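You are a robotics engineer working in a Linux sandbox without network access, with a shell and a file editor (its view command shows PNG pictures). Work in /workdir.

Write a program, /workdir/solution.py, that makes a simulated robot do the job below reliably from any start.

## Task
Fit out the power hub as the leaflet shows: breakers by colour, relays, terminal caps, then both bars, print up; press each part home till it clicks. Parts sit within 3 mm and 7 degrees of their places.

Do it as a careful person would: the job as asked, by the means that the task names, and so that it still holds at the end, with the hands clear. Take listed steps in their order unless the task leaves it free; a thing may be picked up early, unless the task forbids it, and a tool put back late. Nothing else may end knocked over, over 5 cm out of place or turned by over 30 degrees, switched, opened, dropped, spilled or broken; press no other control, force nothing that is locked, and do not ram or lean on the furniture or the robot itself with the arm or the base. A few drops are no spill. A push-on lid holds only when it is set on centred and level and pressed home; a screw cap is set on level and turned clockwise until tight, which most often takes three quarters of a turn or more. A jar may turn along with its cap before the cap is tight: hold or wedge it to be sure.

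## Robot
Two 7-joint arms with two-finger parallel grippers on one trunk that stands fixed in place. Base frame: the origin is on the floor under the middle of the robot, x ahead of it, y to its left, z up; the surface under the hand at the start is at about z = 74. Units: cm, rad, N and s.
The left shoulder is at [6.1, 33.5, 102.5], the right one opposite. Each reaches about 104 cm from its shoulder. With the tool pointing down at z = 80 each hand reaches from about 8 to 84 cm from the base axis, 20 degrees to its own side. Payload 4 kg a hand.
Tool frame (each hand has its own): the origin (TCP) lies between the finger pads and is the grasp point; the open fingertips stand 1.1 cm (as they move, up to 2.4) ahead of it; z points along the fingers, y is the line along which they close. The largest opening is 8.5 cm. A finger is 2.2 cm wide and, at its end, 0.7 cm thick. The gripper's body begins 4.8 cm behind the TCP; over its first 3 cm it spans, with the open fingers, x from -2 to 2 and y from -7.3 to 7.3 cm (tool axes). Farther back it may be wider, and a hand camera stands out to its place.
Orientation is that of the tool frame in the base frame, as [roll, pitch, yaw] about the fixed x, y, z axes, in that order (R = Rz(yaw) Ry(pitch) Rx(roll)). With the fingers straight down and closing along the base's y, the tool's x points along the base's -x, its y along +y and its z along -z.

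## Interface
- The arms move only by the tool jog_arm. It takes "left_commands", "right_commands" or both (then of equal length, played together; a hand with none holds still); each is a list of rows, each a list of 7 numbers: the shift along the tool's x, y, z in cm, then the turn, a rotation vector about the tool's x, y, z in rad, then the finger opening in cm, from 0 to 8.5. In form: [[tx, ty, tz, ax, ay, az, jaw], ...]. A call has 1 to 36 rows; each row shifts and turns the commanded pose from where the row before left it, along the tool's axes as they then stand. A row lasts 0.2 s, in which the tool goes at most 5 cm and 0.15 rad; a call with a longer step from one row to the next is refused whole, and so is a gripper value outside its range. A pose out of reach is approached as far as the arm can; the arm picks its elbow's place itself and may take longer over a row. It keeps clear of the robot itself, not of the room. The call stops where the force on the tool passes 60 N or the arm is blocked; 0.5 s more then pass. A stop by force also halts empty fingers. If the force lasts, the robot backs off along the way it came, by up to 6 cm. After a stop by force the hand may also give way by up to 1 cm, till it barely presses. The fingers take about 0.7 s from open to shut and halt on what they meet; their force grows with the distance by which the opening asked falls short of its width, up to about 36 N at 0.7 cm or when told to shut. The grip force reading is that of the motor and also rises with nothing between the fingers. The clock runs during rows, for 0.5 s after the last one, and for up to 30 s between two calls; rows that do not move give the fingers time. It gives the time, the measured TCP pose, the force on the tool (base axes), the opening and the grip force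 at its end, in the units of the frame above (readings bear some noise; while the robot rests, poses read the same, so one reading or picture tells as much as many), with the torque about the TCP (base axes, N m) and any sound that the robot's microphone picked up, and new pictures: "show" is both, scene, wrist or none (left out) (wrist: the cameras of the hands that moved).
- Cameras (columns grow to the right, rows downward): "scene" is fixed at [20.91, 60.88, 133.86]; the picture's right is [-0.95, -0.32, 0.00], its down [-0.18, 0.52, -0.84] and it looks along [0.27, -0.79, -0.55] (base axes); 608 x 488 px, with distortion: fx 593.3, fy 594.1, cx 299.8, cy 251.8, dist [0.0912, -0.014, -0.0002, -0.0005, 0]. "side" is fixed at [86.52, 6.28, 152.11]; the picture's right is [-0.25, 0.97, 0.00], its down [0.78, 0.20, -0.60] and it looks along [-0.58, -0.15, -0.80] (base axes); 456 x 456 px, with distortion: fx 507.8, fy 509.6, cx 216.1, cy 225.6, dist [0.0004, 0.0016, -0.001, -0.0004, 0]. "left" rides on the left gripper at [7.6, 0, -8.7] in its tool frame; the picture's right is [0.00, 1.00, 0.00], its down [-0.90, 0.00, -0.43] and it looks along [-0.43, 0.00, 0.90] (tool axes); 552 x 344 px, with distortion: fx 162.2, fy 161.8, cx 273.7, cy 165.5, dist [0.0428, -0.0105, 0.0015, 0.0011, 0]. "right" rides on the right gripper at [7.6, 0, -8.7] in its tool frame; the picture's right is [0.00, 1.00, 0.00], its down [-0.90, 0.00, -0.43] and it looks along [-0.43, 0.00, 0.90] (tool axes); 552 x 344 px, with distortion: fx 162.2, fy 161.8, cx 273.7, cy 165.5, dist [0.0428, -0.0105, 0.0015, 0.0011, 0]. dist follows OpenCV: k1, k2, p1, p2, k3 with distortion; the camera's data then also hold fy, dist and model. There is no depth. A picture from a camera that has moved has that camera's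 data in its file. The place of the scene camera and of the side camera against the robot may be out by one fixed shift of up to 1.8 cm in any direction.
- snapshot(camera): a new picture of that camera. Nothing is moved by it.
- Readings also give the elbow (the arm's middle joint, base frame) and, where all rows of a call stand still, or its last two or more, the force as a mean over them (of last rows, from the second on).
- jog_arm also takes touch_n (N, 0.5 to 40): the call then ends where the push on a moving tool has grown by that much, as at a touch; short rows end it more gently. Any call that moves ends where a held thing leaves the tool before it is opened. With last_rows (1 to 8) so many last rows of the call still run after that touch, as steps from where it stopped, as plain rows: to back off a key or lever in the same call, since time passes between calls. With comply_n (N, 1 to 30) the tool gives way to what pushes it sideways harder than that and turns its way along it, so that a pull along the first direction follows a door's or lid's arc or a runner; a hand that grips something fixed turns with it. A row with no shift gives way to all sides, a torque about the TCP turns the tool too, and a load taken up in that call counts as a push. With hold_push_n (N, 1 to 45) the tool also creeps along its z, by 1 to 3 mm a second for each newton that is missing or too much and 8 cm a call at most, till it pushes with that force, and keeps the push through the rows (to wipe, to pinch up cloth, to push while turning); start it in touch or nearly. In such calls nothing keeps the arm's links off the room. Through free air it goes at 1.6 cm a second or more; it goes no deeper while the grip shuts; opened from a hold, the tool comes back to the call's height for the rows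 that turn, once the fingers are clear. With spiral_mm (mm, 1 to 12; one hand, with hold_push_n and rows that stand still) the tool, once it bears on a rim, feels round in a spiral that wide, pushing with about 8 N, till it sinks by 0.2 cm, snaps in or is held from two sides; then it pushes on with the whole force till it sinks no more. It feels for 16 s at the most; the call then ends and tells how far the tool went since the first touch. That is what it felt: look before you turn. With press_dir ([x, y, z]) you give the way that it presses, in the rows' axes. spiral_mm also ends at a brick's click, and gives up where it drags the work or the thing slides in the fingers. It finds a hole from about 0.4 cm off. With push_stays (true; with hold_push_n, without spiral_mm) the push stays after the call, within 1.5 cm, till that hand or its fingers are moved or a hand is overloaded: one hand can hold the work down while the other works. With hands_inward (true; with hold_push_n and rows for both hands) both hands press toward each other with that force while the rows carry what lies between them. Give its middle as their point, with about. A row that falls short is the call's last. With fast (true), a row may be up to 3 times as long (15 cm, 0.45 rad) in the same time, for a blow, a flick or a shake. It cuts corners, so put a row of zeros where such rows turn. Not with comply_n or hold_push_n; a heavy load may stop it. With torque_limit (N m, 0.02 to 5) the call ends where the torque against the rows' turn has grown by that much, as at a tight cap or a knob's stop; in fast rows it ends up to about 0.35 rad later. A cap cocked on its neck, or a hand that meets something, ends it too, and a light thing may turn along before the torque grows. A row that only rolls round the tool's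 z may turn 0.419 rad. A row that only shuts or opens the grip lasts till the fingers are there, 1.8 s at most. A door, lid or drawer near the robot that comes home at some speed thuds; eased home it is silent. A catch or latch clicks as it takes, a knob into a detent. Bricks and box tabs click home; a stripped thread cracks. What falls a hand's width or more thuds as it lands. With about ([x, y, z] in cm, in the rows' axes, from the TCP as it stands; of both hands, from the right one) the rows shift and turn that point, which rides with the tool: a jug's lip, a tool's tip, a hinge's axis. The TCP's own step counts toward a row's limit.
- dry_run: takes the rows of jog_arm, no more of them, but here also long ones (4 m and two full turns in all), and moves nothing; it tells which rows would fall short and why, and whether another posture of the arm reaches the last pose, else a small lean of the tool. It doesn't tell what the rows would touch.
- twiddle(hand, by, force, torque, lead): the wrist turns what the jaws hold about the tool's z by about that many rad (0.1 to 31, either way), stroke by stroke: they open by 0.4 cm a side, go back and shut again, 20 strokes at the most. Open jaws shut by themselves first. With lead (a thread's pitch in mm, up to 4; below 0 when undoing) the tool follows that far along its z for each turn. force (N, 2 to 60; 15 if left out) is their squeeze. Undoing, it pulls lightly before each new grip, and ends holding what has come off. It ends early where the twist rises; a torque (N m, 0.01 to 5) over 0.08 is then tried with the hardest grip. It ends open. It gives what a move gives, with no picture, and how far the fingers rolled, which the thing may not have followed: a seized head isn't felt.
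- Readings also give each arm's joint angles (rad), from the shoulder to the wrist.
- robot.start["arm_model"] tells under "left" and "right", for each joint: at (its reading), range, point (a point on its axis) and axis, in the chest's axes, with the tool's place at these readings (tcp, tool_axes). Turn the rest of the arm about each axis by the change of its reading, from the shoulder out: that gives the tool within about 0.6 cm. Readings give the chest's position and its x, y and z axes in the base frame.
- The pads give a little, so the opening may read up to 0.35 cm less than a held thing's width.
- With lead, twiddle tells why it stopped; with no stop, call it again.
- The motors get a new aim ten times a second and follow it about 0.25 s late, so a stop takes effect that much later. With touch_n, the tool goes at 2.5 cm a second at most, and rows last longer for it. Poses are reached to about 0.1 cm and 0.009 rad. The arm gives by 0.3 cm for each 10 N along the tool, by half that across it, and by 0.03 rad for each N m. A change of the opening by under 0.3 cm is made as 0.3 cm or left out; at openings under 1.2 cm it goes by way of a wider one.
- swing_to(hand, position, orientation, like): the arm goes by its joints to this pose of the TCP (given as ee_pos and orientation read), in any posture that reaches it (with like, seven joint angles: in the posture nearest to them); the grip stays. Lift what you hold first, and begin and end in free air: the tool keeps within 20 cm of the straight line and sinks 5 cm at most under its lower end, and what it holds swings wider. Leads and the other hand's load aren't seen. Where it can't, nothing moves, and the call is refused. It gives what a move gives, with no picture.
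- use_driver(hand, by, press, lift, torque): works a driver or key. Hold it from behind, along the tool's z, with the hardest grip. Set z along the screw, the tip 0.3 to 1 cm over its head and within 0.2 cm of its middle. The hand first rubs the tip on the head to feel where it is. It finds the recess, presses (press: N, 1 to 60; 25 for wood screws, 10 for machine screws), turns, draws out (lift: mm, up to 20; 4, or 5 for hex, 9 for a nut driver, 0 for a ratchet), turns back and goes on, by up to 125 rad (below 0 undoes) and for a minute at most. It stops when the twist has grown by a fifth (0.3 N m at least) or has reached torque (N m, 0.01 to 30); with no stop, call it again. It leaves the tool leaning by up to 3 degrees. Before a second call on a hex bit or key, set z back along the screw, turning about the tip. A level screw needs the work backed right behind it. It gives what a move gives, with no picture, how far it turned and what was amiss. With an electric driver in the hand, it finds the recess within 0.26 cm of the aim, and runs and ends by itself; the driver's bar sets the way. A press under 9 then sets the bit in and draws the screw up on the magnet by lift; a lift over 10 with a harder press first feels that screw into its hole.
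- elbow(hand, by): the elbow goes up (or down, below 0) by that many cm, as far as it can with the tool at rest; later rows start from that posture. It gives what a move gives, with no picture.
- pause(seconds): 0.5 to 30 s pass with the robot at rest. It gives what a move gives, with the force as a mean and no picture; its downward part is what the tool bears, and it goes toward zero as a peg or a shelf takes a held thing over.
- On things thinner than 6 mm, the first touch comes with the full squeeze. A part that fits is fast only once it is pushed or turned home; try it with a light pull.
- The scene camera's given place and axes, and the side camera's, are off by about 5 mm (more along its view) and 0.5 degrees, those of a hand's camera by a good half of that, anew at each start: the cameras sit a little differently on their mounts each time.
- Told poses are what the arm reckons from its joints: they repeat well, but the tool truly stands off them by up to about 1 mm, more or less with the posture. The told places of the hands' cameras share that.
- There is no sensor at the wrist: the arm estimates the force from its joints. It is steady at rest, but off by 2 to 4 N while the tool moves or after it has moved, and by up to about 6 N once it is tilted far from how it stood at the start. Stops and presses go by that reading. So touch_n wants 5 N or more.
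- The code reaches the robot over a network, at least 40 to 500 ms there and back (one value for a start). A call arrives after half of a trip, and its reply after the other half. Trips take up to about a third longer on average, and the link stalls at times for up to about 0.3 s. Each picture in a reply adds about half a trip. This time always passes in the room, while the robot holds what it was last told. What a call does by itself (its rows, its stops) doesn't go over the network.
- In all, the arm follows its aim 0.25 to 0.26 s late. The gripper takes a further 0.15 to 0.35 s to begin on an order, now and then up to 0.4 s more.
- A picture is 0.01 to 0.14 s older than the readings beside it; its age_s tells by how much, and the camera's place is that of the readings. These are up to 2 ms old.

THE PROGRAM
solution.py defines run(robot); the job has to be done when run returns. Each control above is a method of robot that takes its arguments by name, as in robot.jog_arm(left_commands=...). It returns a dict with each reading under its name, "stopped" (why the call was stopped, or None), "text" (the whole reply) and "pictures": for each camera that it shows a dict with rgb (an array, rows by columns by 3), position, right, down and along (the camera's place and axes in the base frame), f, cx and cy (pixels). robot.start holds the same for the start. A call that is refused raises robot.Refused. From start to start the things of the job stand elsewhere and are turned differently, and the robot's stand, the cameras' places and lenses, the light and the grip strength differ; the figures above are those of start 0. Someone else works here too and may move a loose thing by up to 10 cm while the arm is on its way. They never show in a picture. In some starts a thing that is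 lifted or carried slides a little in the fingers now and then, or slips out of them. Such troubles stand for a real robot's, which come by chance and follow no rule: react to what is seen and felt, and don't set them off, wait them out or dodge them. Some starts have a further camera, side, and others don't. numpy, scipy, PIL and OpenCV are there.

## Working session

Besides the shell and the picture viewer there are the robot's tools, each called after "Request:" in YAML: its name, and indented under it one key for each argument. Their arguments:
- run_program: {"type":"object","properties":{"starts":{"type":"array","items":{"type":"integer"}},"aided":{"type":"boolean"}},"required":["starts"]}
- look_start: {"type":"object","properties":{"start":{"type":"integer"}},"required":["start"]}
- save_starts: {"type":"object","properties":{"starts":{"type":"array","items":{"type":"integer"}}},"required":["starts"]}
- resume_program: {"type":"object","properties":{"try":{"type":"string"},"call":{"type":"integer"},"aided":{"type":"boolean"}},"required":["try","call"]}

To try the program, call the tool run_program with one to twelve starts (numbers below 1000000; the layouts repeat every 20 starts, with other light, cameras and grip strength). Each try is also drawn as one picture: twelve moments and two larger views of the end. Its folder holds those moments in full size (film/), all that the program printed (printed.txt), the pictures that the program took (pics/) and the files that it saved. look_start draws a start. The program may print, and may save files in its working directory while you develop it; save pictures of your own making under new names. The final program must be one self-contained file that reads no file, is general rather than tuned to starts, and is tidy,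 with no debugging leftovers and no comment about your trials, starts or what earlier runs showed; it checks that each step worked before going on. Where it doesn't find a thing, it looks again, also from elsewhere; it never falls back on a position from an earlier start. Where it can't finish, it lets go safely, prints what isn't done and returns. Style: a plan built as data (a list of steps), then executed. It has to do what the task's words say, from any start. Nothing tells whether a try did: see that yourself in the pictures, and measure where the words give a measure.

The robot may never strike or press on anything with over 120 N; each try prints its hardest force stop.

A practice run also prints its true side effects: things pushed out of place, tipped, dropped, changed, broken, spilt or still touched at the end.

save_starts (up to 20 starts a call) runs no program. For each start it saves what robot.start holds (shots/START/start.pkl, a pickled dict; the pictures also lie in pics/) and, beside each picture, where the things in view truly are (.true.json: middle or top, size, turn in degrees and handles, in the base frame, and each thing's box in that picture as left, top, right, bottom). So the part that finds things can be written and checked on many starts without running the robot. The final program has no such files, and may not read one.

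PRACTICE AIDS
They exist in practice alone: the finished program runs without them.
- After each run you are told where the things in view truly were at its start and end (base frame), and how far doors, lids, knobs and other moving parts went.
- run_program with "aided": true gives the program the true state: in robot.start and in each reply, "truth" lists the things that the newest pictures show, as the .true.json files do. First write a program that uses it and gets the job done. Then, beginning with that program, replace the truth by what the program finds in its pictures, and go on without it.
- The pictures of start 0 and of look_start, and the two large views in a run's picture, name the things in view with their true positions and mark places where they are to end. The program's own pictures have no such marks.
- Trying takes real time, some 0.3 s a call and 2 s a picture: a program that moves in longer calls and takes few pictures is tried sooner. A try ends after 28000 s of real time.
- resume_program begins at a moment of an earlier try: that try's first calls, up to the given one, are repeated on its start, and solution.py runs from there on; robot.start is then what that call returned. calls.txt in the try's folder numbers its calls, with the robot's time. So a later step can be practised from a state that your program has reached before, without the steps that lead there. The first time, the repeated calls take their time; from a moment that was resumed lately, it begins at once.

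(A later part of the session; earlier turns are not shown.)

```bash
cd /workdir; wc -l src/*.py dev/*.py; cat src/a_head.py src/b_hub.py
```

```text
   78 src/a_head.py
  206 src/b_hub.py
  269 src/c_parts.py
  161 src/c_stray.py
  286 src/d_arm.py
  323 src/e_job.py
   39 dev/base.py
    7 dev/build.py
   38 dev/col.py
   44 dev/collect.py
   24 dev/fallen.py
   30 dev/geo.py
   43 dev/harness.py
   30 dev/hubc.py
   17 dev/hubz.py
   10 dev/leaf.py
   42 dev/lib.py
   17 dev/mont.py
    9 dev/show.py
   12 dev/t1.py
    9 dev/t10.py
   16 dev/t11.py
   24 dev/t12.py
   24 dev/t13.py
   10 dev/t14.py
    8 dev/t2.py
   32 dev/t3.py
   10 dev/t4.py
   28 dev/t5.py
   17 dev/t6.py
   13 dev/t7.py
    9 dev/t8.py
   10 dev/t9.py
 1895 total
"""Fit out the power hub as its leaflet shows: breakers, relays, terminal caps, bars.

Lengths are in cm, angles in rad. The hub's own frame has u toward its far row
and v toward the terminals.
"""
import re
from collections import namedtuple

import cv2
import numpy as np
from scipy.optimize import least_squares, linear_sum_assignment
from scipy.spatial.transform import Rotation

# ------------------------------------------------------------------ the kit

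TABLE = 74.0
DECK = TABLE + 3.2                      # top face of the hub
RACK = TABLE + 1.9                      # top face of a parts rack
PLATE = TABLE + 0.4                     # the hub's base plate
HUB_HALF = np.array([5.6, 12.0])
PLATE_HALF = np.array([6.9, 13.3])
NEAR, FAR = -3.0, 3.0                   # u of the two rows
BREAKER_V = (1.0, -1.4, -3.8, -6.2, -8.6)
RELAY_V, STUD_V, BAR_V = 6.2, 10.3, -3.8
BAR_HOLE = 7.0                          # from the middle of a bar to each hole

# size: the body along u, v and z as it sits on the hub; blades: what stands out below it;
# rest, mouth, home: height of the body's top where it is laid out, where the part meets
# the mouth of its seat and where it is home; bite: how far down it the fingertips reach;
# enter: how far it is led into its seat before it is let go.
Kind = namedtuple("Kind", "name size blades rest mouth home bite enter")
BREAKER = Kind("breaker", (2.9, 0.9, 2.2), 1.2, RACK + 2.2, DECK + 3.4, DECK + 2.2, 1.0, 0.65)
RELAY = Kind("relay", (2.6, 2.6, 2.5), 1.2, RACK + 2.5, DECK + 3.7, DECK + 2.5, 1.0, 0.65)
CAP = Kind("cap", (2.2, 2.2, 2.0), 0.0, TABLE + 2.0, DECK + 3.3, DECK + 2.0, 1.2, 0.8)
BAR = Kind("bar", (1.6, 15.8, 1.0), 0.0, TABLE + 1.0, DECK + 4.2, DECK + 3.3, 0.8, 0.7)
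KIND_OF = {"orange": BREAKER, "green": BREAKER, "yellow": BREAKER, "blue": RELAY,
           "red": CAP, "black": CAP, "white": BAR}

Seat = namedtuple("Seat", "colour u v")
LEAFLET = [
    [Seat(c, NEAR, v) for c, v in zip(("orange", "green", "orange", "yellow", "green"), BREAKER_V)],
    [Seat(c, FAR, v) for c, v in zip(("yellow", "orange", "green", "orange", "yellow"), BREAKER_V)],
    [Seat("blue", FAR, RELAY_V), Seat("blue", NEAR, RELAY_V)],
    [Seat("red", FAR, STUD_V), Seat("black", NEAR, STUD_V)],
    [Seat("white", FAR, BAR_V), Seat("white", NEAR, BAR_V)],
]

# Dark slits on the hub's deck (u, v, length), and the middles of its printed marks.
SLITS = ([(u + du, v, 0.85) for u in (NEAR, FAR) for du in (-0.8, 0.8) for v in BREAKER_V]
         + [(u + du, RELAY_V + dv, 0.7) for u in (NEAR, FAR) for du in (-0.65, 0.65) for dv in (-0.8, 0.8)])
PRINTS = ([(u, v) for u in (-4.9, 4.9) for v in BREAKER_V]
          + [(0.0, v) for v in (6.9, 5.5, -0.8, -2.0, -3.2, -4.5, -5.8, -7.0)]
          + [(-1.1, STUD_V), (1.1, STUD_V)])

UP = np.array([0.0, 0.0, 1.0])


def spin(yaw):
    return Rotation.from_euler("z", yaw).as_matrix()


def wrap(angle, period=2 * np.pi):
    return (angle + period / 2) % period - period / 2


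def ramp(x, zero, one):
    return np.clip((x - zero) / (one - zero), 0.0, 1.0)


class Hub(namedtuple("Hub", "x y yaw")):
    def point(self, u, v, z=DECK):
        c, s = np.cos(self.yaw), np.sin(self.yaw)
        return np.stack(np.broadcast_arrays(self.x + c * u - s * v, self.y + s * u + c * v, z), -1)

    def local(self, point):
        d = np.asarray(point)[..., :2] - (self.x, self.y)
        return d @ spin(self.yaw)[:2, :2]


# ------------------------------------------------------------------ pictures

class View:
    """A picture with its camera; fix is the shift and turn by which the camera's mount is off."""

    def __init__(self, picture, fix=np.zeros(6), white=np.ones(3)):
        self.picture, self.white = picture, white
        left, _, right = np.linalg.svd(np.array([picture[k] for k in ("right", "down", "along")], float))
        told = left @ right
        self.axes = Rotation.from_rotvec(fix[3:]).as_matrix() @ told
        self.origin = np.asarray(picture["position"], float) + fix[:3] @ told
        self.focal = np.array([picture["f"], picture.get("fy", picture["f"])])
        self.centre = np.array([picture["cx"], picture["cy"]])
        self.dist = np.asarray(picture.get("dist", np.zeros(5)), float)
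        self.covered = np.zeros(picture["rgb"].shape[:2], np.uint8)
        self._rgb = None

    @property
    def rgb(self):
        if self._rgb is None:
            self._rgb = (self.picture["rgb"] / self.white).astype(np.float32)
        return self._rgb

    def project(self, points):
        q = (np.asarray(points, float) - self.origin) @ self.axes.T
        x, y = np.moveaxis(q[..., :2] / np.maximum(q[..., 2:], 1e-3), -1, 0)
        r2 = x * x + y * y
        k1, k2, p1, p2, k3 = self.dist
        bounded = np.minimum(r2, 4.5)
        gain = 1 + bounded * (k1 + bounded * (k2 + bounded * k3))
        bent = np.stack([x * gain + 2 * p1 * x * y + p2 * (r2 + 2 * x * x),
                         y * gain + 2 * p2 * x * y + p1 * (r2 + 2 * y * y)], -1)
        return np.where(r2[..., None] < 4.5, bent * self.focal + self.centre, -999.0)

    def sample(self, image, pixels, outside=0.0):
        """The image at an array (rows, columns, 2) of pixel places."""
        return cv2.remap(image, pixels.astype(np.float32), None, cv2.INTER_LINEAR, borderValue=(outside,) * 4)

    def cover(self, corners):
        """Leave out of account what lies within the outline of these points."""
        pixels = self.project(corners)
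        if pixels.min() > -900:
            hull = cv2.convexHull(np.round(pixels).astype(np.int32))
            cv2.fillConvexPoly(self.covered, hull, 1)
            cv2.polylines(self.covered, [hull], True, 1, 3)

    def unhidden(self, pixels):
        """Which pixels lie in the part of the picture that neither the fingers nor other things cover."""
        x, y = np.moveaxis((pixels - self.centre) / self.focal, -1, 0)
        height, width = self.picture["rgb"].shape[:2]
        inside = (pixels > 2).all(-1) & (pixels[..., 0] < width - 3) & (pixels[..., 1] < height - 3)
        columns, rows = np.moveaxis(np.clip(np.round(pixels), 0, (width - 1, height - 1)).astype(int), -1, 0)
        return inside & (y < 0.06 + 0.3 * ramp(np.abs(x), 0.6, 1.0)) & (self.covered[rows, columns] == 0)


def grid(low, high, step):
    return np.meshgrid(*(np.arange(a, b + step / 2, step) for a, b in zip(low, high)), indexing="ij")


def peak(score):
    """Place of a score map's highest value, finer than its cells, and that value."""
    at = np.array(np.unravel_index(score.argmax(), score.shape))
    fine = at.astype(float)
    for axis, step in enumerate(np.eye(2, dtype=int)):
        if not 0 < at[axis] < score.shape[axis] - 1:
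            return fine, 0.0
        a, b, c = (score[tuple(at + k * step)] for k in (-1, 0, 1))
        fine[axis] += 0.5 * (a - c) / min(a - 2 * b + c, -1e-9)
    return fine, float(score.max())


# ------------------------------------------------------------------ finding the hub

DECK_CELL = 0.04
DECK_REACH = HUB_HALF + 1.2
DECK_U, DECK_V = grid(-DECK_REACH, DECK_REACH, DECK_CELL)


def drawn_slits():
    image = np.zeros(DECK_U.shape, np.float32)
    for u, v, length in SLITS:
        image += (ramp(np.abs(DECK_U - u), length / 2 + 0.02, length / 2 - 0.02)
                  * ramp(np.abs(DECK_V - v), 0.11, 0.07))
    return cv2.GaussianBlur(image, (0, 0), 0.09 / DECK_CELL)


def deck_marks(view, hub):
    """The deck as from above, with its dark marks bright; nan where it can't be seen."""
    pixels = view.project(hub.point(DECK_U, DECK_V))
    grey = cv2.GaussianBlur(view.sample(view.rgb, pixels).mean(2), (0, 0), 1.0)
    ground = cv2.morphologyEx(grey, cv2.MORPH_CLOSE, np.ones((19, 19), np.uint8))
    return np.where(view.unhidden(pixels), 1 - grey / (ground + 1), np.nan).astype(np.float32)


def match_marks(view, hub, pattern, marks, search=0.3, least=0.75):
    """Those of the marks (u, v) that the view shows, and where they seem to lie on the deck."""
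    image = deck_marks(view, hub)
    half, slack = round(0.62 / DECK_CELL), round(search / DECK_CELL)
    known, seen = [], []
    for mark in marks:
        i, j = np.round((np.array(mark[:2]) + DECK_REACH) / DECK_CELL).astype(int)
        wide = half + slack
        window = image[max(i - wide, 0):i + wide + 1, max(j - wide, 0):j + wide + 1]
        if window.shape != (2 * wide + 1,) * 2 or np.isnan(window).any():
            continue
        patch = pattern[i - half:i + half + 1, j - half:j + half + 1]
        at, score = peak(cv2.matchTemplate(window, patch, cv2.TM_CCOEFF_NORMED))
        if score > least:
            known.append(mark[:2])
            seen.append(mark[:2] + (at - slack) * DECK_CELL)
    return np.reshape(known, (-1, 2)), np.reshape(seen, (-1, 2))


def shifted_hub(hub, known, seen, about=(0.0, 0.0), stiffness=4.0):
    """The hub's pose that brings the marks to where they were seen, and how many agree.

    A camera nearer or farther than told swells the deck; the pose is exact at the place about.
    """
    target = hub.point(*seen.T)[:, :2]

    def misfit(x):
        apart = Hub(*(hub + x[:3])).point(*(known + x[3] * (known - about)).T)[:, :2] - target
        return np.r_[apart.ravel(), x[2:] * stiffness]

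    start = np.r_[-np.median(misfit(np.zeros(4))[:-2].reshape(-1, 2), 0), 0.0, 0.0]
    x = least_squares(misfit, start, loss="soft_l1", f_scale=0.03).x
    agreeing = np.linalg.norm(misfit(x)[:-2].reshape(-1, 2), axis=1) < 0.12
    return Hub(*(hub + x[:3])), int(agreeing.sum())


def lock_on_hub(view, hub):
    """A rough pose of the hub made exact by its slits, and how many of them confirm it."""
    pattern, slack = drawn_slits(), round(1.1 / DECK_CELL)
    best = (-1.0, hub)
    for turn in (0.0, -0.03, 0.03, -0.06, 0.06):
        turned = hub._replace(yaw=hub.yaw + turn)
        image = np.nan_to_num(deck_marks(view, turned))
        at, score = peak(cv2.matchTemplate(image, pattern[slack:-slack, slack:-slack], cv2.TM_CCOEFF_NORMED))
        if score > best[0]:
            best = (score, Hub(*turned.point(*(at - slack) * DECK_CELL)[:2], turned.yaw))
    known, seen = match_marks(view, best[1], pattern, SLITS, search=0.42, least=0.6)
    return shifted_hub(best[1], known, seen, stiffness=0.5) if len(known) >= 6 else (hub, 0)


def guess_hub(view, count=4):
    """Rough poses of things that look like the hub: a grey deck in a dark rim on wood."""
    cell = 0.3
    x, y = grid((20, -45), (100, 45), cell)
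    pixels = view.project(np.dstack([x, y, np.full(x.shape, DECK)]))
    rgb, seen = view.sample(view.rgb, pixels) + 4, view.unhidden(pixels)
    warmth, light = np.log(rgb[..., 0] / rgb[..., 2]), rgb.mean(2)
    wood_warmth, wood_light = np.percentile(warmth[seen], 75), np.percentile(light[seen], 75)
    neutral = ramp(wood_warmth - warmth, 0.2, 0.4) * seen
    deck = (neutral * ramp(light / wood_light, 0.45, 0.65) * ramp(light / wood_light, 1.45, 1.25)).astype(np.float32)
    wood = (ramp(wood_warmth - warmth, 0.3, 0.15) * seen).astype(np.float32)
    yaws = np.arange(-0.6, 0.61, 0.06)
    scores = []
    for yaw in yaws:
        u, v = np.moveaxis(np.abs(Hub(0, 0, yaw).local(np.dstack(grid((-18, -18), (18, 18), cell)))), -1, 0)
        out = np.maximum(u - HUB_HALF[0], v - HUB_HALF[1])
        inner, rim, outer = (mask.astype(np.float32) / mask.sum()
                             for mask in (out < 0, (out > 0) & (out < 1.2), (out > 1.8) & (out < 3.2)))
        scores.append(cv2.filter2D(deck, -1, inner - rim, borderType=cv2.BORDER_CONSTANT)
                      + 0.5 * cv2.filter2D(wood, -1, outer, borderType=cv2.BORDER_CONSTANT))
    scores, guesses = np.array(scores), []
    for _ in range(count):
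        k, i, j = np.unravel_index(scores.argmax(), scores.shape)
        guesses.append(Hub(x[i, j], y[i, j], yaws[k]))
        scores[:, np.hypot(x - x[i, j], y - y[i, j]) < 1.5] = 0
    return guesses


def calibrate(pictures, hub):
    """The camera's mounting error and the hub's pose from several views, or None if they disagree."""
    pattern, sightings = drawn_slits(), []
    for picture in pictures:
        view = View(picture)
        rough, count = lock_on_hub(view, hub)
        if count >= 8:
            known, seen = match_marks(view, rough, pattern, SLITS, search=0.42)
            sightings.append((picture, known, view.project(rough.point(*seen.T))))
    if len(sightings) < 3:
        return None

    def pixel_errors(x):
        errors = []
        for (picture, known, pixels), sag in zip(sightings, x[9:].reshape(-1, 3)):
            errors.append(View(picture, x[:6]).project(Hub(*x[6:9]).point(*known.T) + sag) - pixels)
        return np.concatenate(errors).ravel()

    def misfit(x):
        return np.r_[pixel_errors(x) / 0.25, x[:3] / 0.5, x[3:6] / 0.008, x[9:] / 0.04]

    x = least_squares(misfit, np.r_[np.zeros(6), hub, np.zeros(3 * len(sightings))]).x
    x = least_squares(misfit, x, loss="soft_l1", f_scale=2.0).x
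    if np.median(np.abs(pixel_errors(x))) > 0.5:
        return None
    return x[:6], Hub(*x[6:9])


def deck_white(views, hub):
    """The camera's colour cast, from the grey of the deck."""
    pixels = [view.project(hub.point(*grid((-4.5, -9), (4.5, 9), 0.5))) for view in views]
    grey = np.median(np.concatenate([view.sample(view.rgb, at)[view.unhidden(at)] for view, at in zip(views, pixels)]), 0)
    return grey / grey.mean()
```

```bash
cd /workdir; cat src/c_parts.py src/c_stray.py
```

```text
# ------------------------------------------------------------------ finding the parts

class Part(namedtuple("Part", "colour centre axes")):
    """A part's body: its middle, and its u, v and z axes as columns."""

    @property
    def kind(self):
        return KIND_OF[self.colour]

    @property
    def yaw(self):
        level = 0 if abs(self.axes[2, 0]) < 0.7 else 1
        return np.arctan2(self.axes[1, level], self.axes[0, level]) - level * np.pi / 2

    @property
    def top(self):
        return self.centre + self.axes[:, 2] * self.kind.size[2] / 2

    @property
    def foot(self):
        """Height of the part's lowest point."""
        tips = 0.6 * self.corners() * (1, 1, 0) - (0, 0, self.kind.size[2] / 2 + self.kind.blades)
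        return self.place(np.r_[self.corners(), tips])[:, 2].min()

    @property
    def stands(self):
        return self.axes[2, 2] > 0.995

    def place(self, points):
        return self.centre + np.asarray(points) @ self.axes.T

    def moved(self, twist):
        return Part(self.colour, self.centre + twist[:3], Rotation.from_rotvec(twist[3:]).as_matrix() @ self.axes)

    def corners(self):
        half = np.array(self.kind.size) / 2
        if self.kind is CAP:
            around = np.arange(24) * np.pi / 12
            return np.array([(r * np.cos(a), r * np.sin(a), z) for a in around
                             for r, z in ((half[0], -half[2]), (half[0], half[2] - 0.15), (half[0] - 0.1, half[2]))])
        return half * CUBE


Sighting = namedtuple("Sighting", "worth part")
Box = namedtuple("Box", "centre axes half")
CUBE = np.array([(a, b, c) for a in (-1, 1) for b in (-1, 1) for c in (-1, 1)])


def upright(colour, xy, top, yaw):
    return Part(colour, np.r_[xy[:2], top - KIND_OF[colour].size[2] / 2], spin(yaw))


def colour_map(view, colour):
    """For each pixel, from 0 to 1, how much it has this colour."""
    hue, sat, val = np.moveaxis(cv2.cvtColor(cv2.GaussianBlur(view.rgb, (0, 0), 0.5), cv2.COLOR_RGB2HSV), -1, 0)
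    hue = (hue + 60) % 360 - 60

    def band(a, b, c, d):
        return ramp(hue, a, b) * ramp(hue, d, c)

    wood = band(26, 31, 43, 47) * ramp(sat, 0.25, 0.33) * ramp(sat, 0.66, 0.58)
    light = val / (np.median(val[wood > 0.5]) if (wood > 0.5).sum() > 200 else 170.0)
    lit, glare = ramp(val, 12, 25), ramp(light, 0.6, 0.9)
    maps = {
        "wood": lambda: band(22, 26, 45, 52) * ramp(sat, 0.25, 0.35) * ramp(sat, 0.8, 0.68) * ramp(light, 0.2, 0.35),
        "orange": lambda: lit * np.maximum(band(8, 12, 24, 28) * ramp(sat, 0.62, 0.76),
                                           band(8, 11, 20, 24) * ramp(sat, 0.35, 0.45) * ramp(light, 0.9, 1.1)),
        "yellow": lambda: lit * np.maximum(band(35, 40, 55, 65) * ramp(sat, 0.58, 0.72),
                                           band(42, 45, 55, 65) * ramp(sat, 0.35, 0.45) * ramp(light, 1.0, 1.15)),
        "green": lambda: lit * band(65, 95, 160, 175) * ramp(sat + 0.12 * glare, 0.18, 0.32),
        "blue": lambda: lit * band(185, 205, 250, 270) * ramp(sat + 0.1 * glare, 0.16, 0.28),
        "red": lambda: lit * band(-25, -15, 8, 15) * ramp(sat + 0.2 * glare, 0.38, 0.52),
        "black": lambda: ramp(light, 0.75, 0.55) * cv2.dilate(
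            ramp(light, 0.62, 0.48) * ramp(sat * light, 0.13, 0.08) * ramp(sat, 0.45, 0.33), np.ones((3, 3))),
        "white": lambda: ramp(light, 0.55, 0.75) * ramp(sat, 0.28, 0.18),
    }
    return maps[colour]().astype(np.float32)


def outline(view, part, spacing=0.15, corners=None):
    """Points of the part's outline in its own frame, with their pixels and outward normals."""
    corners = part.corners() if corners is None else corners
    q = (part.place(corners) - view.origin) @ view.axes.T
    flat = q[:, :2] / np.maximum(q[:, 2:], 1.0)
    hull = corners[cv2.convexHull((flat * 1000).astype(np.float32), returnPoints=False).ravel()]
    points, ahead = [], []
    for a, b in zip(hull, np.roll(hull, -1, 0)):
        length = np.linalg.norm(b - a)
        count = int(min(max(length / spacing, 1), 40))
        along = a + np.outer((np.arange(count) + 0.5) / count, b - a)
        points.append(along)
        ahead.append(along + 0.01 * (b - a) / length)
    points = np.concatenate(points)
    pixels = view.project(part.place(points))
    tangent = view.project(part.place(np.concatenate(ahead))) - pixels
    return points, pixels, tangent[:, ::-1] * (1, -1) / (np.linalg.norm(tangent, axis=1, keepdims=True) + 1e-9)


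def edges(view, part):
    """As outline, with the rim of the face that is uppermost, which light and shade seldom blur."""
    corners, up = part.corners(), np.round(part.axes[2] / np.abs(part.axes[2]).max() * 0.501)
    face = corners[corners @ up > (corners @ up).max() - 0.01]
    rims = [outline(view, part)] + ([outline(view, part, corners=face)] if len(face) >= 4 else [])
    return [np.concatenate(column) for column in zip(*rims)]


def likeness(view, part, tint, wood=None):
    """How well the part's outline encloses the colour, from 0 to 1; with wood, it must lie on wood."""
    pixels = outline(view, part, 0.5)[1]
    if view.unhidden(pixels).mean() < 0.4 or pixels.min() < -200:
        return 0.0
    low = np.maximum(pixels.min(0).astype(int) - 7, 0)
    high = np.minimum(pixels.max(0).astype(int) + 9, tint.shape[::-1])
    window = np.s_[low[1]:high[1], low[0]:high[0]]
    fine = np.zeros(((high - low) * 4)[::-1], np.uint8)
    cv2.fillConvexPoly(fine, cv2.convexHull(np.round((pixels - low) * 4 + 1.5).astype(np.int32)), 255)
    inside = cv2.resize(fine, tuple(high - low), interpolation=cv2.INTER_AREA) / 255.0
    seen = view.unhidden(np.dstack(np.meshgrid(np.arange(low[0], high[0]), np.arange(low[1], high[1]))))
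    away = cv2.distanceTransform((inside < 0.5).astype(np.uint8), cv2.DIST_L2, 3)
    near, colour = seen & (away < 4), tint[window]
    score = np.minimum(inside, colour)[near].sum() / (np.maximum(inside, colour)[near].sum() + 1e-6)
    ring = seen & (away > 2.5) & (away < 6.5)
    if wood is not None and ring.any():
        score *= ramp(wood[window][ring].mean(), *((0.1, 0.35) if part.kind.blades else (0.3, 0.7)))
    return float(score)


def edge_offsets(view, tint, pixels, normals, reach):
    """How far along each normal the colour's edge lies, and how clear it is."""
    steps = np.arange(-reach - 2, reach + 2.1, 0.5)
    rays = pixels[:, None] + normals[:, None] * steps[None, :, None]
    rgb, colour = view.sample(view.rgb, rays), view.sample(tint, rays)
    change = np.linalg.norm(rgb[:, 4:] - rgb[:, :-4], axis=2)
    leaves = np.clip(colour[:, :-8] - colour[:, 8:], 0, 1)
    crest = (change[:, 2:-2] >= change[:, 1:-3]) & (change[:, 2:-2] >= change[:, 3:-1])
    merit = crest * np.sqrt(change[:, 2:-2]) * (leaves + 0.1) * np.exp(-0.5 * (steps[4:-4] / reach) ** 2)
    best, each = merit.argmax(1), np.arange(len(pixels))
    a, b, c = (change[each, best + 2 + k] for k in (-1, 0, 1))
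    offset = steps[best + 4] + 0.25 * np.clip((a - c) / np.minimum(a - 2 * b + c, -1e-6), -1, 1)
    return offset, ramp(b, 10, 40) * (0.3 + 0.7 * leaves[each, best]) * crest[each, best]


def search_edges(view, part, tint, shifts, turns):
    """The part after that shift and turn which lay its edges best on the picture's."""
    best = (-1.0, part)
    for twist in turns:
        turned = part.moved(twist)
        points, _, normals = edges(view, turned)
        pixels = view.project(turned.place(points) + shifts[:, None])
        inner, outer = pixels - 1.3 * normals, pixels + 1.3 * normals
        change = np.linalg.norm(view.sample(view.rgb, inner) - view.sample(view.rgb, outer), axis=2)
        merit = np.sqrt(np.minimum(change, 90)) * (0.25 + view.sample(tint, pixels - 2.0 * normals))
        facing = np.stack([np.clip(normals @ way, 0, 1) ** 2 for way in ((1, 0), (-1, 0), (0, 1), (0, -1))], 1)
        score = np.log(merit @ facing / (facing.sum(0) + 1e-6) + 0.5).sum(1)
        if score.max() > best[0]:
            best = (score.max(), turned._replace(centre=turned.centre + shifts[score.argmax()]))
    return best[1]


def fit_outline(views, tints, part, freedoms, reaches=(4.0, 2.5, 1.5), between_fingers=False):
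    """The part moved onto its outline in the pictures, and the share of the outline that agrees.

    freedoms: the twists (shift, turn) by which it may be off, each as long as it is likely to be.
    """
    freedoms = np.array(freedoms, float)
    x, agreeing = np.zeros(len(freedoms)), 0.0
    for reach in reaches:
        rims, weights, in_sight = [], [], 0
        for view, tint in zip(views, tints):
            points, pixels, normals = edges(view, part.moved(x @ freedoms))
            offset, weight = edge_offsets(view, tint, pixels, normals, reach)
            seen = np.ones(len(pixels), bool) if between_fingers else view.unhidden(pixels)
            rims.append((view, points, pixels + normals * offset[:, None], normals))
            weights.append(weight * seen)
            in_sight += seen.sum()
        weight = np.concatenate(weights)

        def across(y):
            moved = part.moved(y @ freedoms)
            return np.concatenate([((view.project(moved.place(points)) - target) * normals).sum(1)
                                   for view, points, target, normals in rims])

        for _ in range(4):
            error = across(x)
            slope = np.array([(across(x + 0.01 * e) - error) / 0.01 for e in np.eye(len(x))]).T
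            trust = weight / (1 + (error / (0.35 * reach)) ** 2) / 0.6 ** 2
            x = x - np.linalg.solve(slope.T @ (slope * trust[:, None]) + np.eye(len(x)), slope.T @ (trust * error) + x)
        agreeing = ((np.abs(error) < 0.9) & (weight > 0.15)).sum() / max(in_sight, 1)
    return part.moved(x @ freedoms), float(agreeing)


def shift(direction, by):
    return np.r_[np.asarray(direction) * by, 0, 0, 0]


def turn(axis, by):
    return np.r_[0, 0, 0, np.asarray(axis) * by]


LEVEL_FREEDOMS = (shift((1, 0, 0), 1.0), shift((0, 1, 0), 1.0), turn(UP, 0.3))


def colour_spots(views, tints, kind, points):
    """Those of a level grid of points at which the colour gathers, as (strength, point), the best first."""
    cell, pixels = np.linalg.norm(points[1, 0] - points[0, 0]), [view.project(points) for view in views]
    seen = np.array([view.unhidden(at) for view, at in zip(views, pixels)])
    colour = np.array([view.sample(tint, at) for view, tint, at in zip(views, tints, pixels)])
    flat = (((colour * seen).sum(0) / np.maximum(seen.sum(0), len(views) / 2)) ** len(views)).astype(np.float32)
    if kind is BAR:
        responses = []
        for yaw in np.arange(0, np.pi, np.pi / 36):
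            a, b = np.moveaxis(np.abs(Hub(0, 0, yaw).local(np.dstack(grid((-9.6,) * 2, (9.6,) * 2, cell)))), -1, 0)
            inner, outer = (a < 0.7) & (b < 7.8), (a < 1.9) & (b < 9.2) & ((a > 1.3) | (b > 8.3))
            responses.append(cv2.filter2D(flat, -1, (inner / inner.sum() - outer / outer.sum()).astype(np.float32)))
        response = np.max(responses, 0) / 0.45
    else:
        response = (cv2.GaussianBlur(flat, (0, 0), 0.6 / cell) - cv2.GaussianBlur(flat, (0, 0), 1.8 / cell)) / 0.17
    tops = (response >= cv2.dilate(response, np.ones((11, 11), np.uint8))) & (response > 0.4)
    return sorted(zip(response[tops], points[tops]), key=lambda spot: -spot[0])[:14]


def bench(hub, height):
    return hub.point(*grid((-36, -42), (18, 42), 0.2), height)


def best_guess(view, tint, poses):
    return max(poses, key=lambda part: likeness(view, part, tint))


def find_parts(view, colour, hub):
    """The loose parts of a colour that the view shows, as (likeness, part)."""
    kind, tint, wood = KIND_OF[colour], colour_map(view, colour), colour_map(view, "wood")
    turns = {BREAKER: np.arange(12) / 12, RELAY: np.arange(4) / 8, CAP: [0.0], BAR: np.arange(36) / 36}[kind]
    found = []
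    for strength, spot in colour_spots([view], [tint], kind, bench(hub, kind.rest - kind.size[2] / 2)):
        if strength < 1:
            break
        part = best_guess(view, tint, [upright(colour, spot, kind.rest, np.pi * t) for t in turns])
        part, _ = fit_outline([view], [tint], part, LEVEL_FREEDOMS)
        found.append((likeness(view, part, tint, wood), relay_by_its_print(view, part) if kind is RELAY else part))
    return found


def relay_by_its_print(view, part):
    """The relay turned so that the two lines printed on it run along its v axis."""
    across, along = grid((-0.1, -0.9), (0.1, 0.9), 0.05)
    strip = np.dstack([across, along, np.full(along.shape, RELAY.size[2] / 2)])
    return min((part, part.moved(turn(UP, np.pi / 2))),
               key=lambda relay: view.sample(view.rgb, view.project(relay.place(strip))).mean())


def look_closely(view, part):
    """A part that was seen from afar, as a near view shows it: (likeness, part)."""
    tint = colour_map(view, part.colour)
    most, step = {BREAKER: (0.6, 0.06), RELAY: (0.8, 0.08), CAP: (0.0, 1.0), BAR: (0.12, 0.015)}[part.kind]
    shifts = np.dstack(grid((-1.2, -1.2), (1.2, 1.2), 0.1)).reshape(-1, 2) @ np.eye(2, 3)
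    part = search_edges(view, part, tint, shifts, [turn(UP, by) for by in np.arange(-most, most + 0.001, step)])
    part, _ = fit_outline([view], [tint], part, LEVEL_FREEDOMS, (1.5, 1.5))
    if part.kind is RELAY:
        part = relay_by_its_print(view, part)
    return likeness(view, part, tint), part


def look_at_held(view, part, tool):
    """The held part as the view shows it, and the share of its outline that agrees."""
    x, y, z = tool.T
    freedoms = (shift(x, 0.15), shift(y, 0.03), shift(z, 0.015), turn(y, 0.01), turn(UP, 0.005))
    return fit_outline([view], [colour_map(view, part.colour)], part, freedoms, (3.0, 2.0, 1.5), between_fingers=True)


# ------------------------------------------------------------------ a part that has fallen or been moved

ALL_FREEDOMS = tuple(shift(axis, 0.7) for axis in np.eye(3)) + tuple(turn(axis, 0.25) for axis in np.eye(3))
ON_EACH_FACE = [np.roll(np.eye(3), k, 1) for k in range(3)]
BLADES = {BREAKER: ([(u, 0.0) for u in (-0.8, 0.8)], 0.36),                         # places (u, v), half width
          RELAY: ([(u, v) for u in (-0.65, 0.65) for v in (-0.8, 0.8)], 0.28)}


def cover_obstacles(view, boxes, point):
    """Leave out of the view those things that may stand between its camera and the point."""
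    for box in boxes:
        corners = box.centre + (box.half * CUBE) @ box.axes.T
        nearest = box.centre + box.axes @ np.clip((point - box.centre) @ box.axes, -box.half, box.half)
        if corners[:, 2].max() > point[2] + 0.3 and (nearest - point)[:2] @ (view.origin - point)[:2] > 0:
            view.cover(np.maximum(corners, (-np.inf, -np.inf, point[2])))


def lying_poses(colour, centre, tilts=()):
    """The part on each of its faces and at each yaw: flat, and propped up by the tilts."""
    faces, yaws = {BREAKER: (3, np.arange(15) / 15), RELAY: (1, np.arange(8) / 16),
                   CAP: (2, np.arange(12) / 12), BAR: (2, np.arange(45) / 45)}[KIND_OF[colour]]
    props = [np.eye(3)] + [Rotation.from_euler(axis, tilt).as_matrix() for axis in "xy" for tilt in tilts]
    return [Part(colour, centre, spin(np.pi * yaw) @ prop @ face)
            for face in ON_EACH_FACE[:faces] for yaw in yaws for prop in props]


def climb(part, score):
    """The part shifted and turned, step by step, as long as its score rises."""
    best, turn_by = score(part), 0.04 if part.kind is BAR else 0.15
    for size in (1.0, 0.5):
        for _ in range(5):
            before = best
            steps = [shift(axis, 0.4) for axis in np.eye(3)] + [turn(axis, turn_by) for axis in part.axes.T]
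            for step in steps:
                for way in (size, -size):
                    moved = part.moved(way * step)
                    rating = score(moved)
                    if rating > best:
                        best, part = rating, moved
                        break
            if best == before:
                break
    return part


def laid_flat(part):
    """The part with a face exactly level, if one nearly is; else None."""
    nearest = np.abs(part.axes[2]).argmax()
    axis = part.axes[:, nearest] * np.sign(part.axes[2, nearest])
    if part.kind is CAP and nearest != 2:
        axis = UP - part.axes[:, 2] * part.axes[2, 2]
    return part.moved(turn(np.cross(axis, UP), 1.0)) if axis[2] > np.cos(0.12) else None


def blades_seen(views, part):
    """How clearly the views show blades where the part would have them; None if they would be hidden."""
    places, half_width = BLADES[part.kind]
    roots = np.array([(u, v, -part.kind.size[2] / 2 - out) for u, v in places for out in (0.3, 0.5, 0.7, 0.9)])
    ridges = []
    for view in views:
        middle, further, side = (view.project(part.place(roots + by)) for by in ((0, 0, 0), (0, 0, -0.1), (half_width, 0, 0)))
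        normal = (further - middle)[:, ::-1] * (1, -1) / (np.linalg.norm(further - middle, axis=1, keepdims=True) + 1e-9)
        beside = normal * (np.abs(((side - middle) * normal).sum(1, keepdims=True)) + 2.0)
        on, left, right = view.sample(view.rgb, np.array([middle, middle + beside, middle - beside]))
        ridge = np.sqrt(np.clip(((on - left) * (on - right)).sum(1), 0, None)) / (on.mean(1) + left.mean(1) + 20)
        body = cv2.convexHull(view.project(part.place(part.corners())).astype(np.float32))
        clear = [cv2.pointPolygonTest(body, tuple(pixel), True) < -1.5 for pixel in middle]
        facing = part.axes[:, 2] @ (view.origin - part.place(roots[0])) < 0
        ridges += list(np.minimum(ridge, 0.5)[view.unhidden(middle) & (facing | np.array(clear))])
    return np.mean(ridges) if len(ridges) > len(roots) else None


def face_samples(views, part, points, way):
    """For each view that sees the part's top (way 1) or bottom (-1): how squarely, and the grey at the points."""
    spots = part.place(np.c_[points, np.full(len(points), way * part.kind.size[2] / 2)])
    for view in views:
        gaze = view.origin - spots.mean(0)
        square, pixels = way * part.axes[:, 2] @ gaze / np.linalg.norm(gaze), view.project(spots)
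        if square > 0.25 and view.unhidden(pixels).mean() > 0.7:
            yield square, view.sample(view.rgb, pixels[None])[0].mean(1)


def bore_seen(views, part, way):
    """How much darker the middle of one end of a cap is than its rim."""
    around = np.arange(12) * np.pi / 6
    circles = np.concatenate([np.c_[np.cos(around), np.sin(around)] * radius for radius in (0.4, 0.95)])
    seen = [(square, 1 - np.median(grey[:12]) / (np.median(grey[12:]) + 2))
            for square, grey in face_samples(views, part, circles, way)]
    return np.average([dark for _, dark in seen], weights=[square for square, _ in seen]) if seen else 0.2


def print_seen(views, part, way):
    """How mottled the top or bottom of a relay or bar is, and how far all views agree on the pattern."""
    strip = grid((-0.9, -0.9), (0.9, 0.9), 0.1) if part.kind is RELAY else grid((-0.3, -4.5), (0.3, 4.5), 0.1)
    seen = list(face_samples(views, part, np.dstack(strip).reshape(-1, 2), way))
    if not seen:
        return 0.07, 0.0
    weights, greys = [square for square, _ in seen], np.array([grey / (grey.mean() + 10) for _, grey in seen])
    mottled = np.average(greys.std(1), weights=weights)
    return mottled, np.average(greys, 0, weights).std() / (mottled + 0.02) * (len(seen) >= 3)


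def right_way_round(views, part):
    """Of the poses that fill the same space, the one that fits the part's blades, bore or print."""
    def evidence(turned):
        kind = turned.kind
        if kind is CAP:
            return bore_seen(views, turned, -1)
        if kind is BAR:
            return print_seen(views, turned, 1)[0]
        if turned.place((0, 0, -kind.size[2] / 2 - kind.blades))[2] < TABLE - 0.5:
            return -1.0
        blades = blades_seen(views, turned)
        (top, flat), (bottom, _) = (print_seen(views, turned, way) if kind is RELAY else (0, 0) for way in (1, -1))
        if kind is RELAY and abs(turned.axes[2, 2]) > 0.9 and turned.axes[2, 2] > 0: right_way_round.flat = (round(top, 2), round(flat, 2))  #dev
        return (0.09 if blades is None else blades) + min(top, 0.25) + min(bottom, 0.25) + 0.3 * ramp(flat, 0.72, 0.85)

    alike = Rotation.create_group("O").as_matrix() if part.kind is RELAY else (np.eye(3), np.diag((1, -1, -1)))
    ranked = sorted(((evidence(part._replace(axes=part.axes @ way)), k) for k, way in enumerate(alike)), reverse=True)  #dev
    right_way_round.log = [round(float(e), 2) for e, _ in ranked[::2 if part.kind is RELAY else 1][:5]], getattr(right_way_round, "flat", 0) if part.kind is RELAY else ""  #dev
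    return max((part._replace(axes=part.axes @ way) for way in alike), key=evidence)


def locate(views, colour, near, boxes):
    """The part that lies in any pose near a place, from several views: (likeness, part)."""
    kind, tints = KIND_OF[colour], [colour_map(view, colour) for view in views]
    reach = 14.0 if kind is BAR else 7.0
    u, v = grid((-reach,) * 2, (reach,) * 2, 0.2)
    spots = []
    for height in np.arange(TABLE + 0.5, DECK + 4.0, 0.5):
        level = colour_spots(views, tints, kind, Hub(*near[:2], 0.0).point(u, v, height))
        spots += [spot for spot in level if np.linalg.norm((spot[1] - near)[:2]) < 4.5][:1]
    if not spots:
        return 0.0, None
    centres = [centre for _, centre in sorted(spots, key=lambda spot: -spot[0])[:6]]
    for view in views:
        cover_obstacles(view, boxes, centres[0])

    def score(part):
        return np.mean([likeness(view, part, tint) for view, tint in zip(views, tints)])

    guesses = sorted((max(lying_poses(colour, centre), key=score) for centre in centres), key=score, reverse=True)[:3]
    guesses = [climb(guess, score) for guess in guesses]
    tilts = (0.3, -0.3) if kind is BAR else (0.4, 0.8, -0.4)
    propped = sorted(lying_poses(colour, max(guesses, key=score).centre, tilts), key=score, reverse=True)[:4]
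    guesses += [climb(guess, score) for guess in propped]
    fits = [fit_outline(views, tints, guess, ALL_FREEDOMS, (3.0, 2.0, 1.5)) for guess in guesses]
    part, agreeing = max(fits, key=lambda fit: score(fit[0]) + fit[1])
    flat = laid_flat(part)
    if flat:
        part, agreeing = fit_outline(views, tints, flat, LEVEL_FREEDOMS + (shift(UP, 0.3),), (1.5,))
    part = right_way_round(views, part)
    for level in (TABLE, RACK, DECK):
        if flat and abs(part.foot - level) < 0.3:
            part = part.moved(shift(UP, level - part.foot))
    if kind is RELAY and part.axes[2, 2] > 0.9:
        part = relay_by_its_print(views[0], part)
    locate.log = f"{score(part):.2f} {agreeing:.2f}"  #dev
    return (score(part) + agreeing) / 2, part
```

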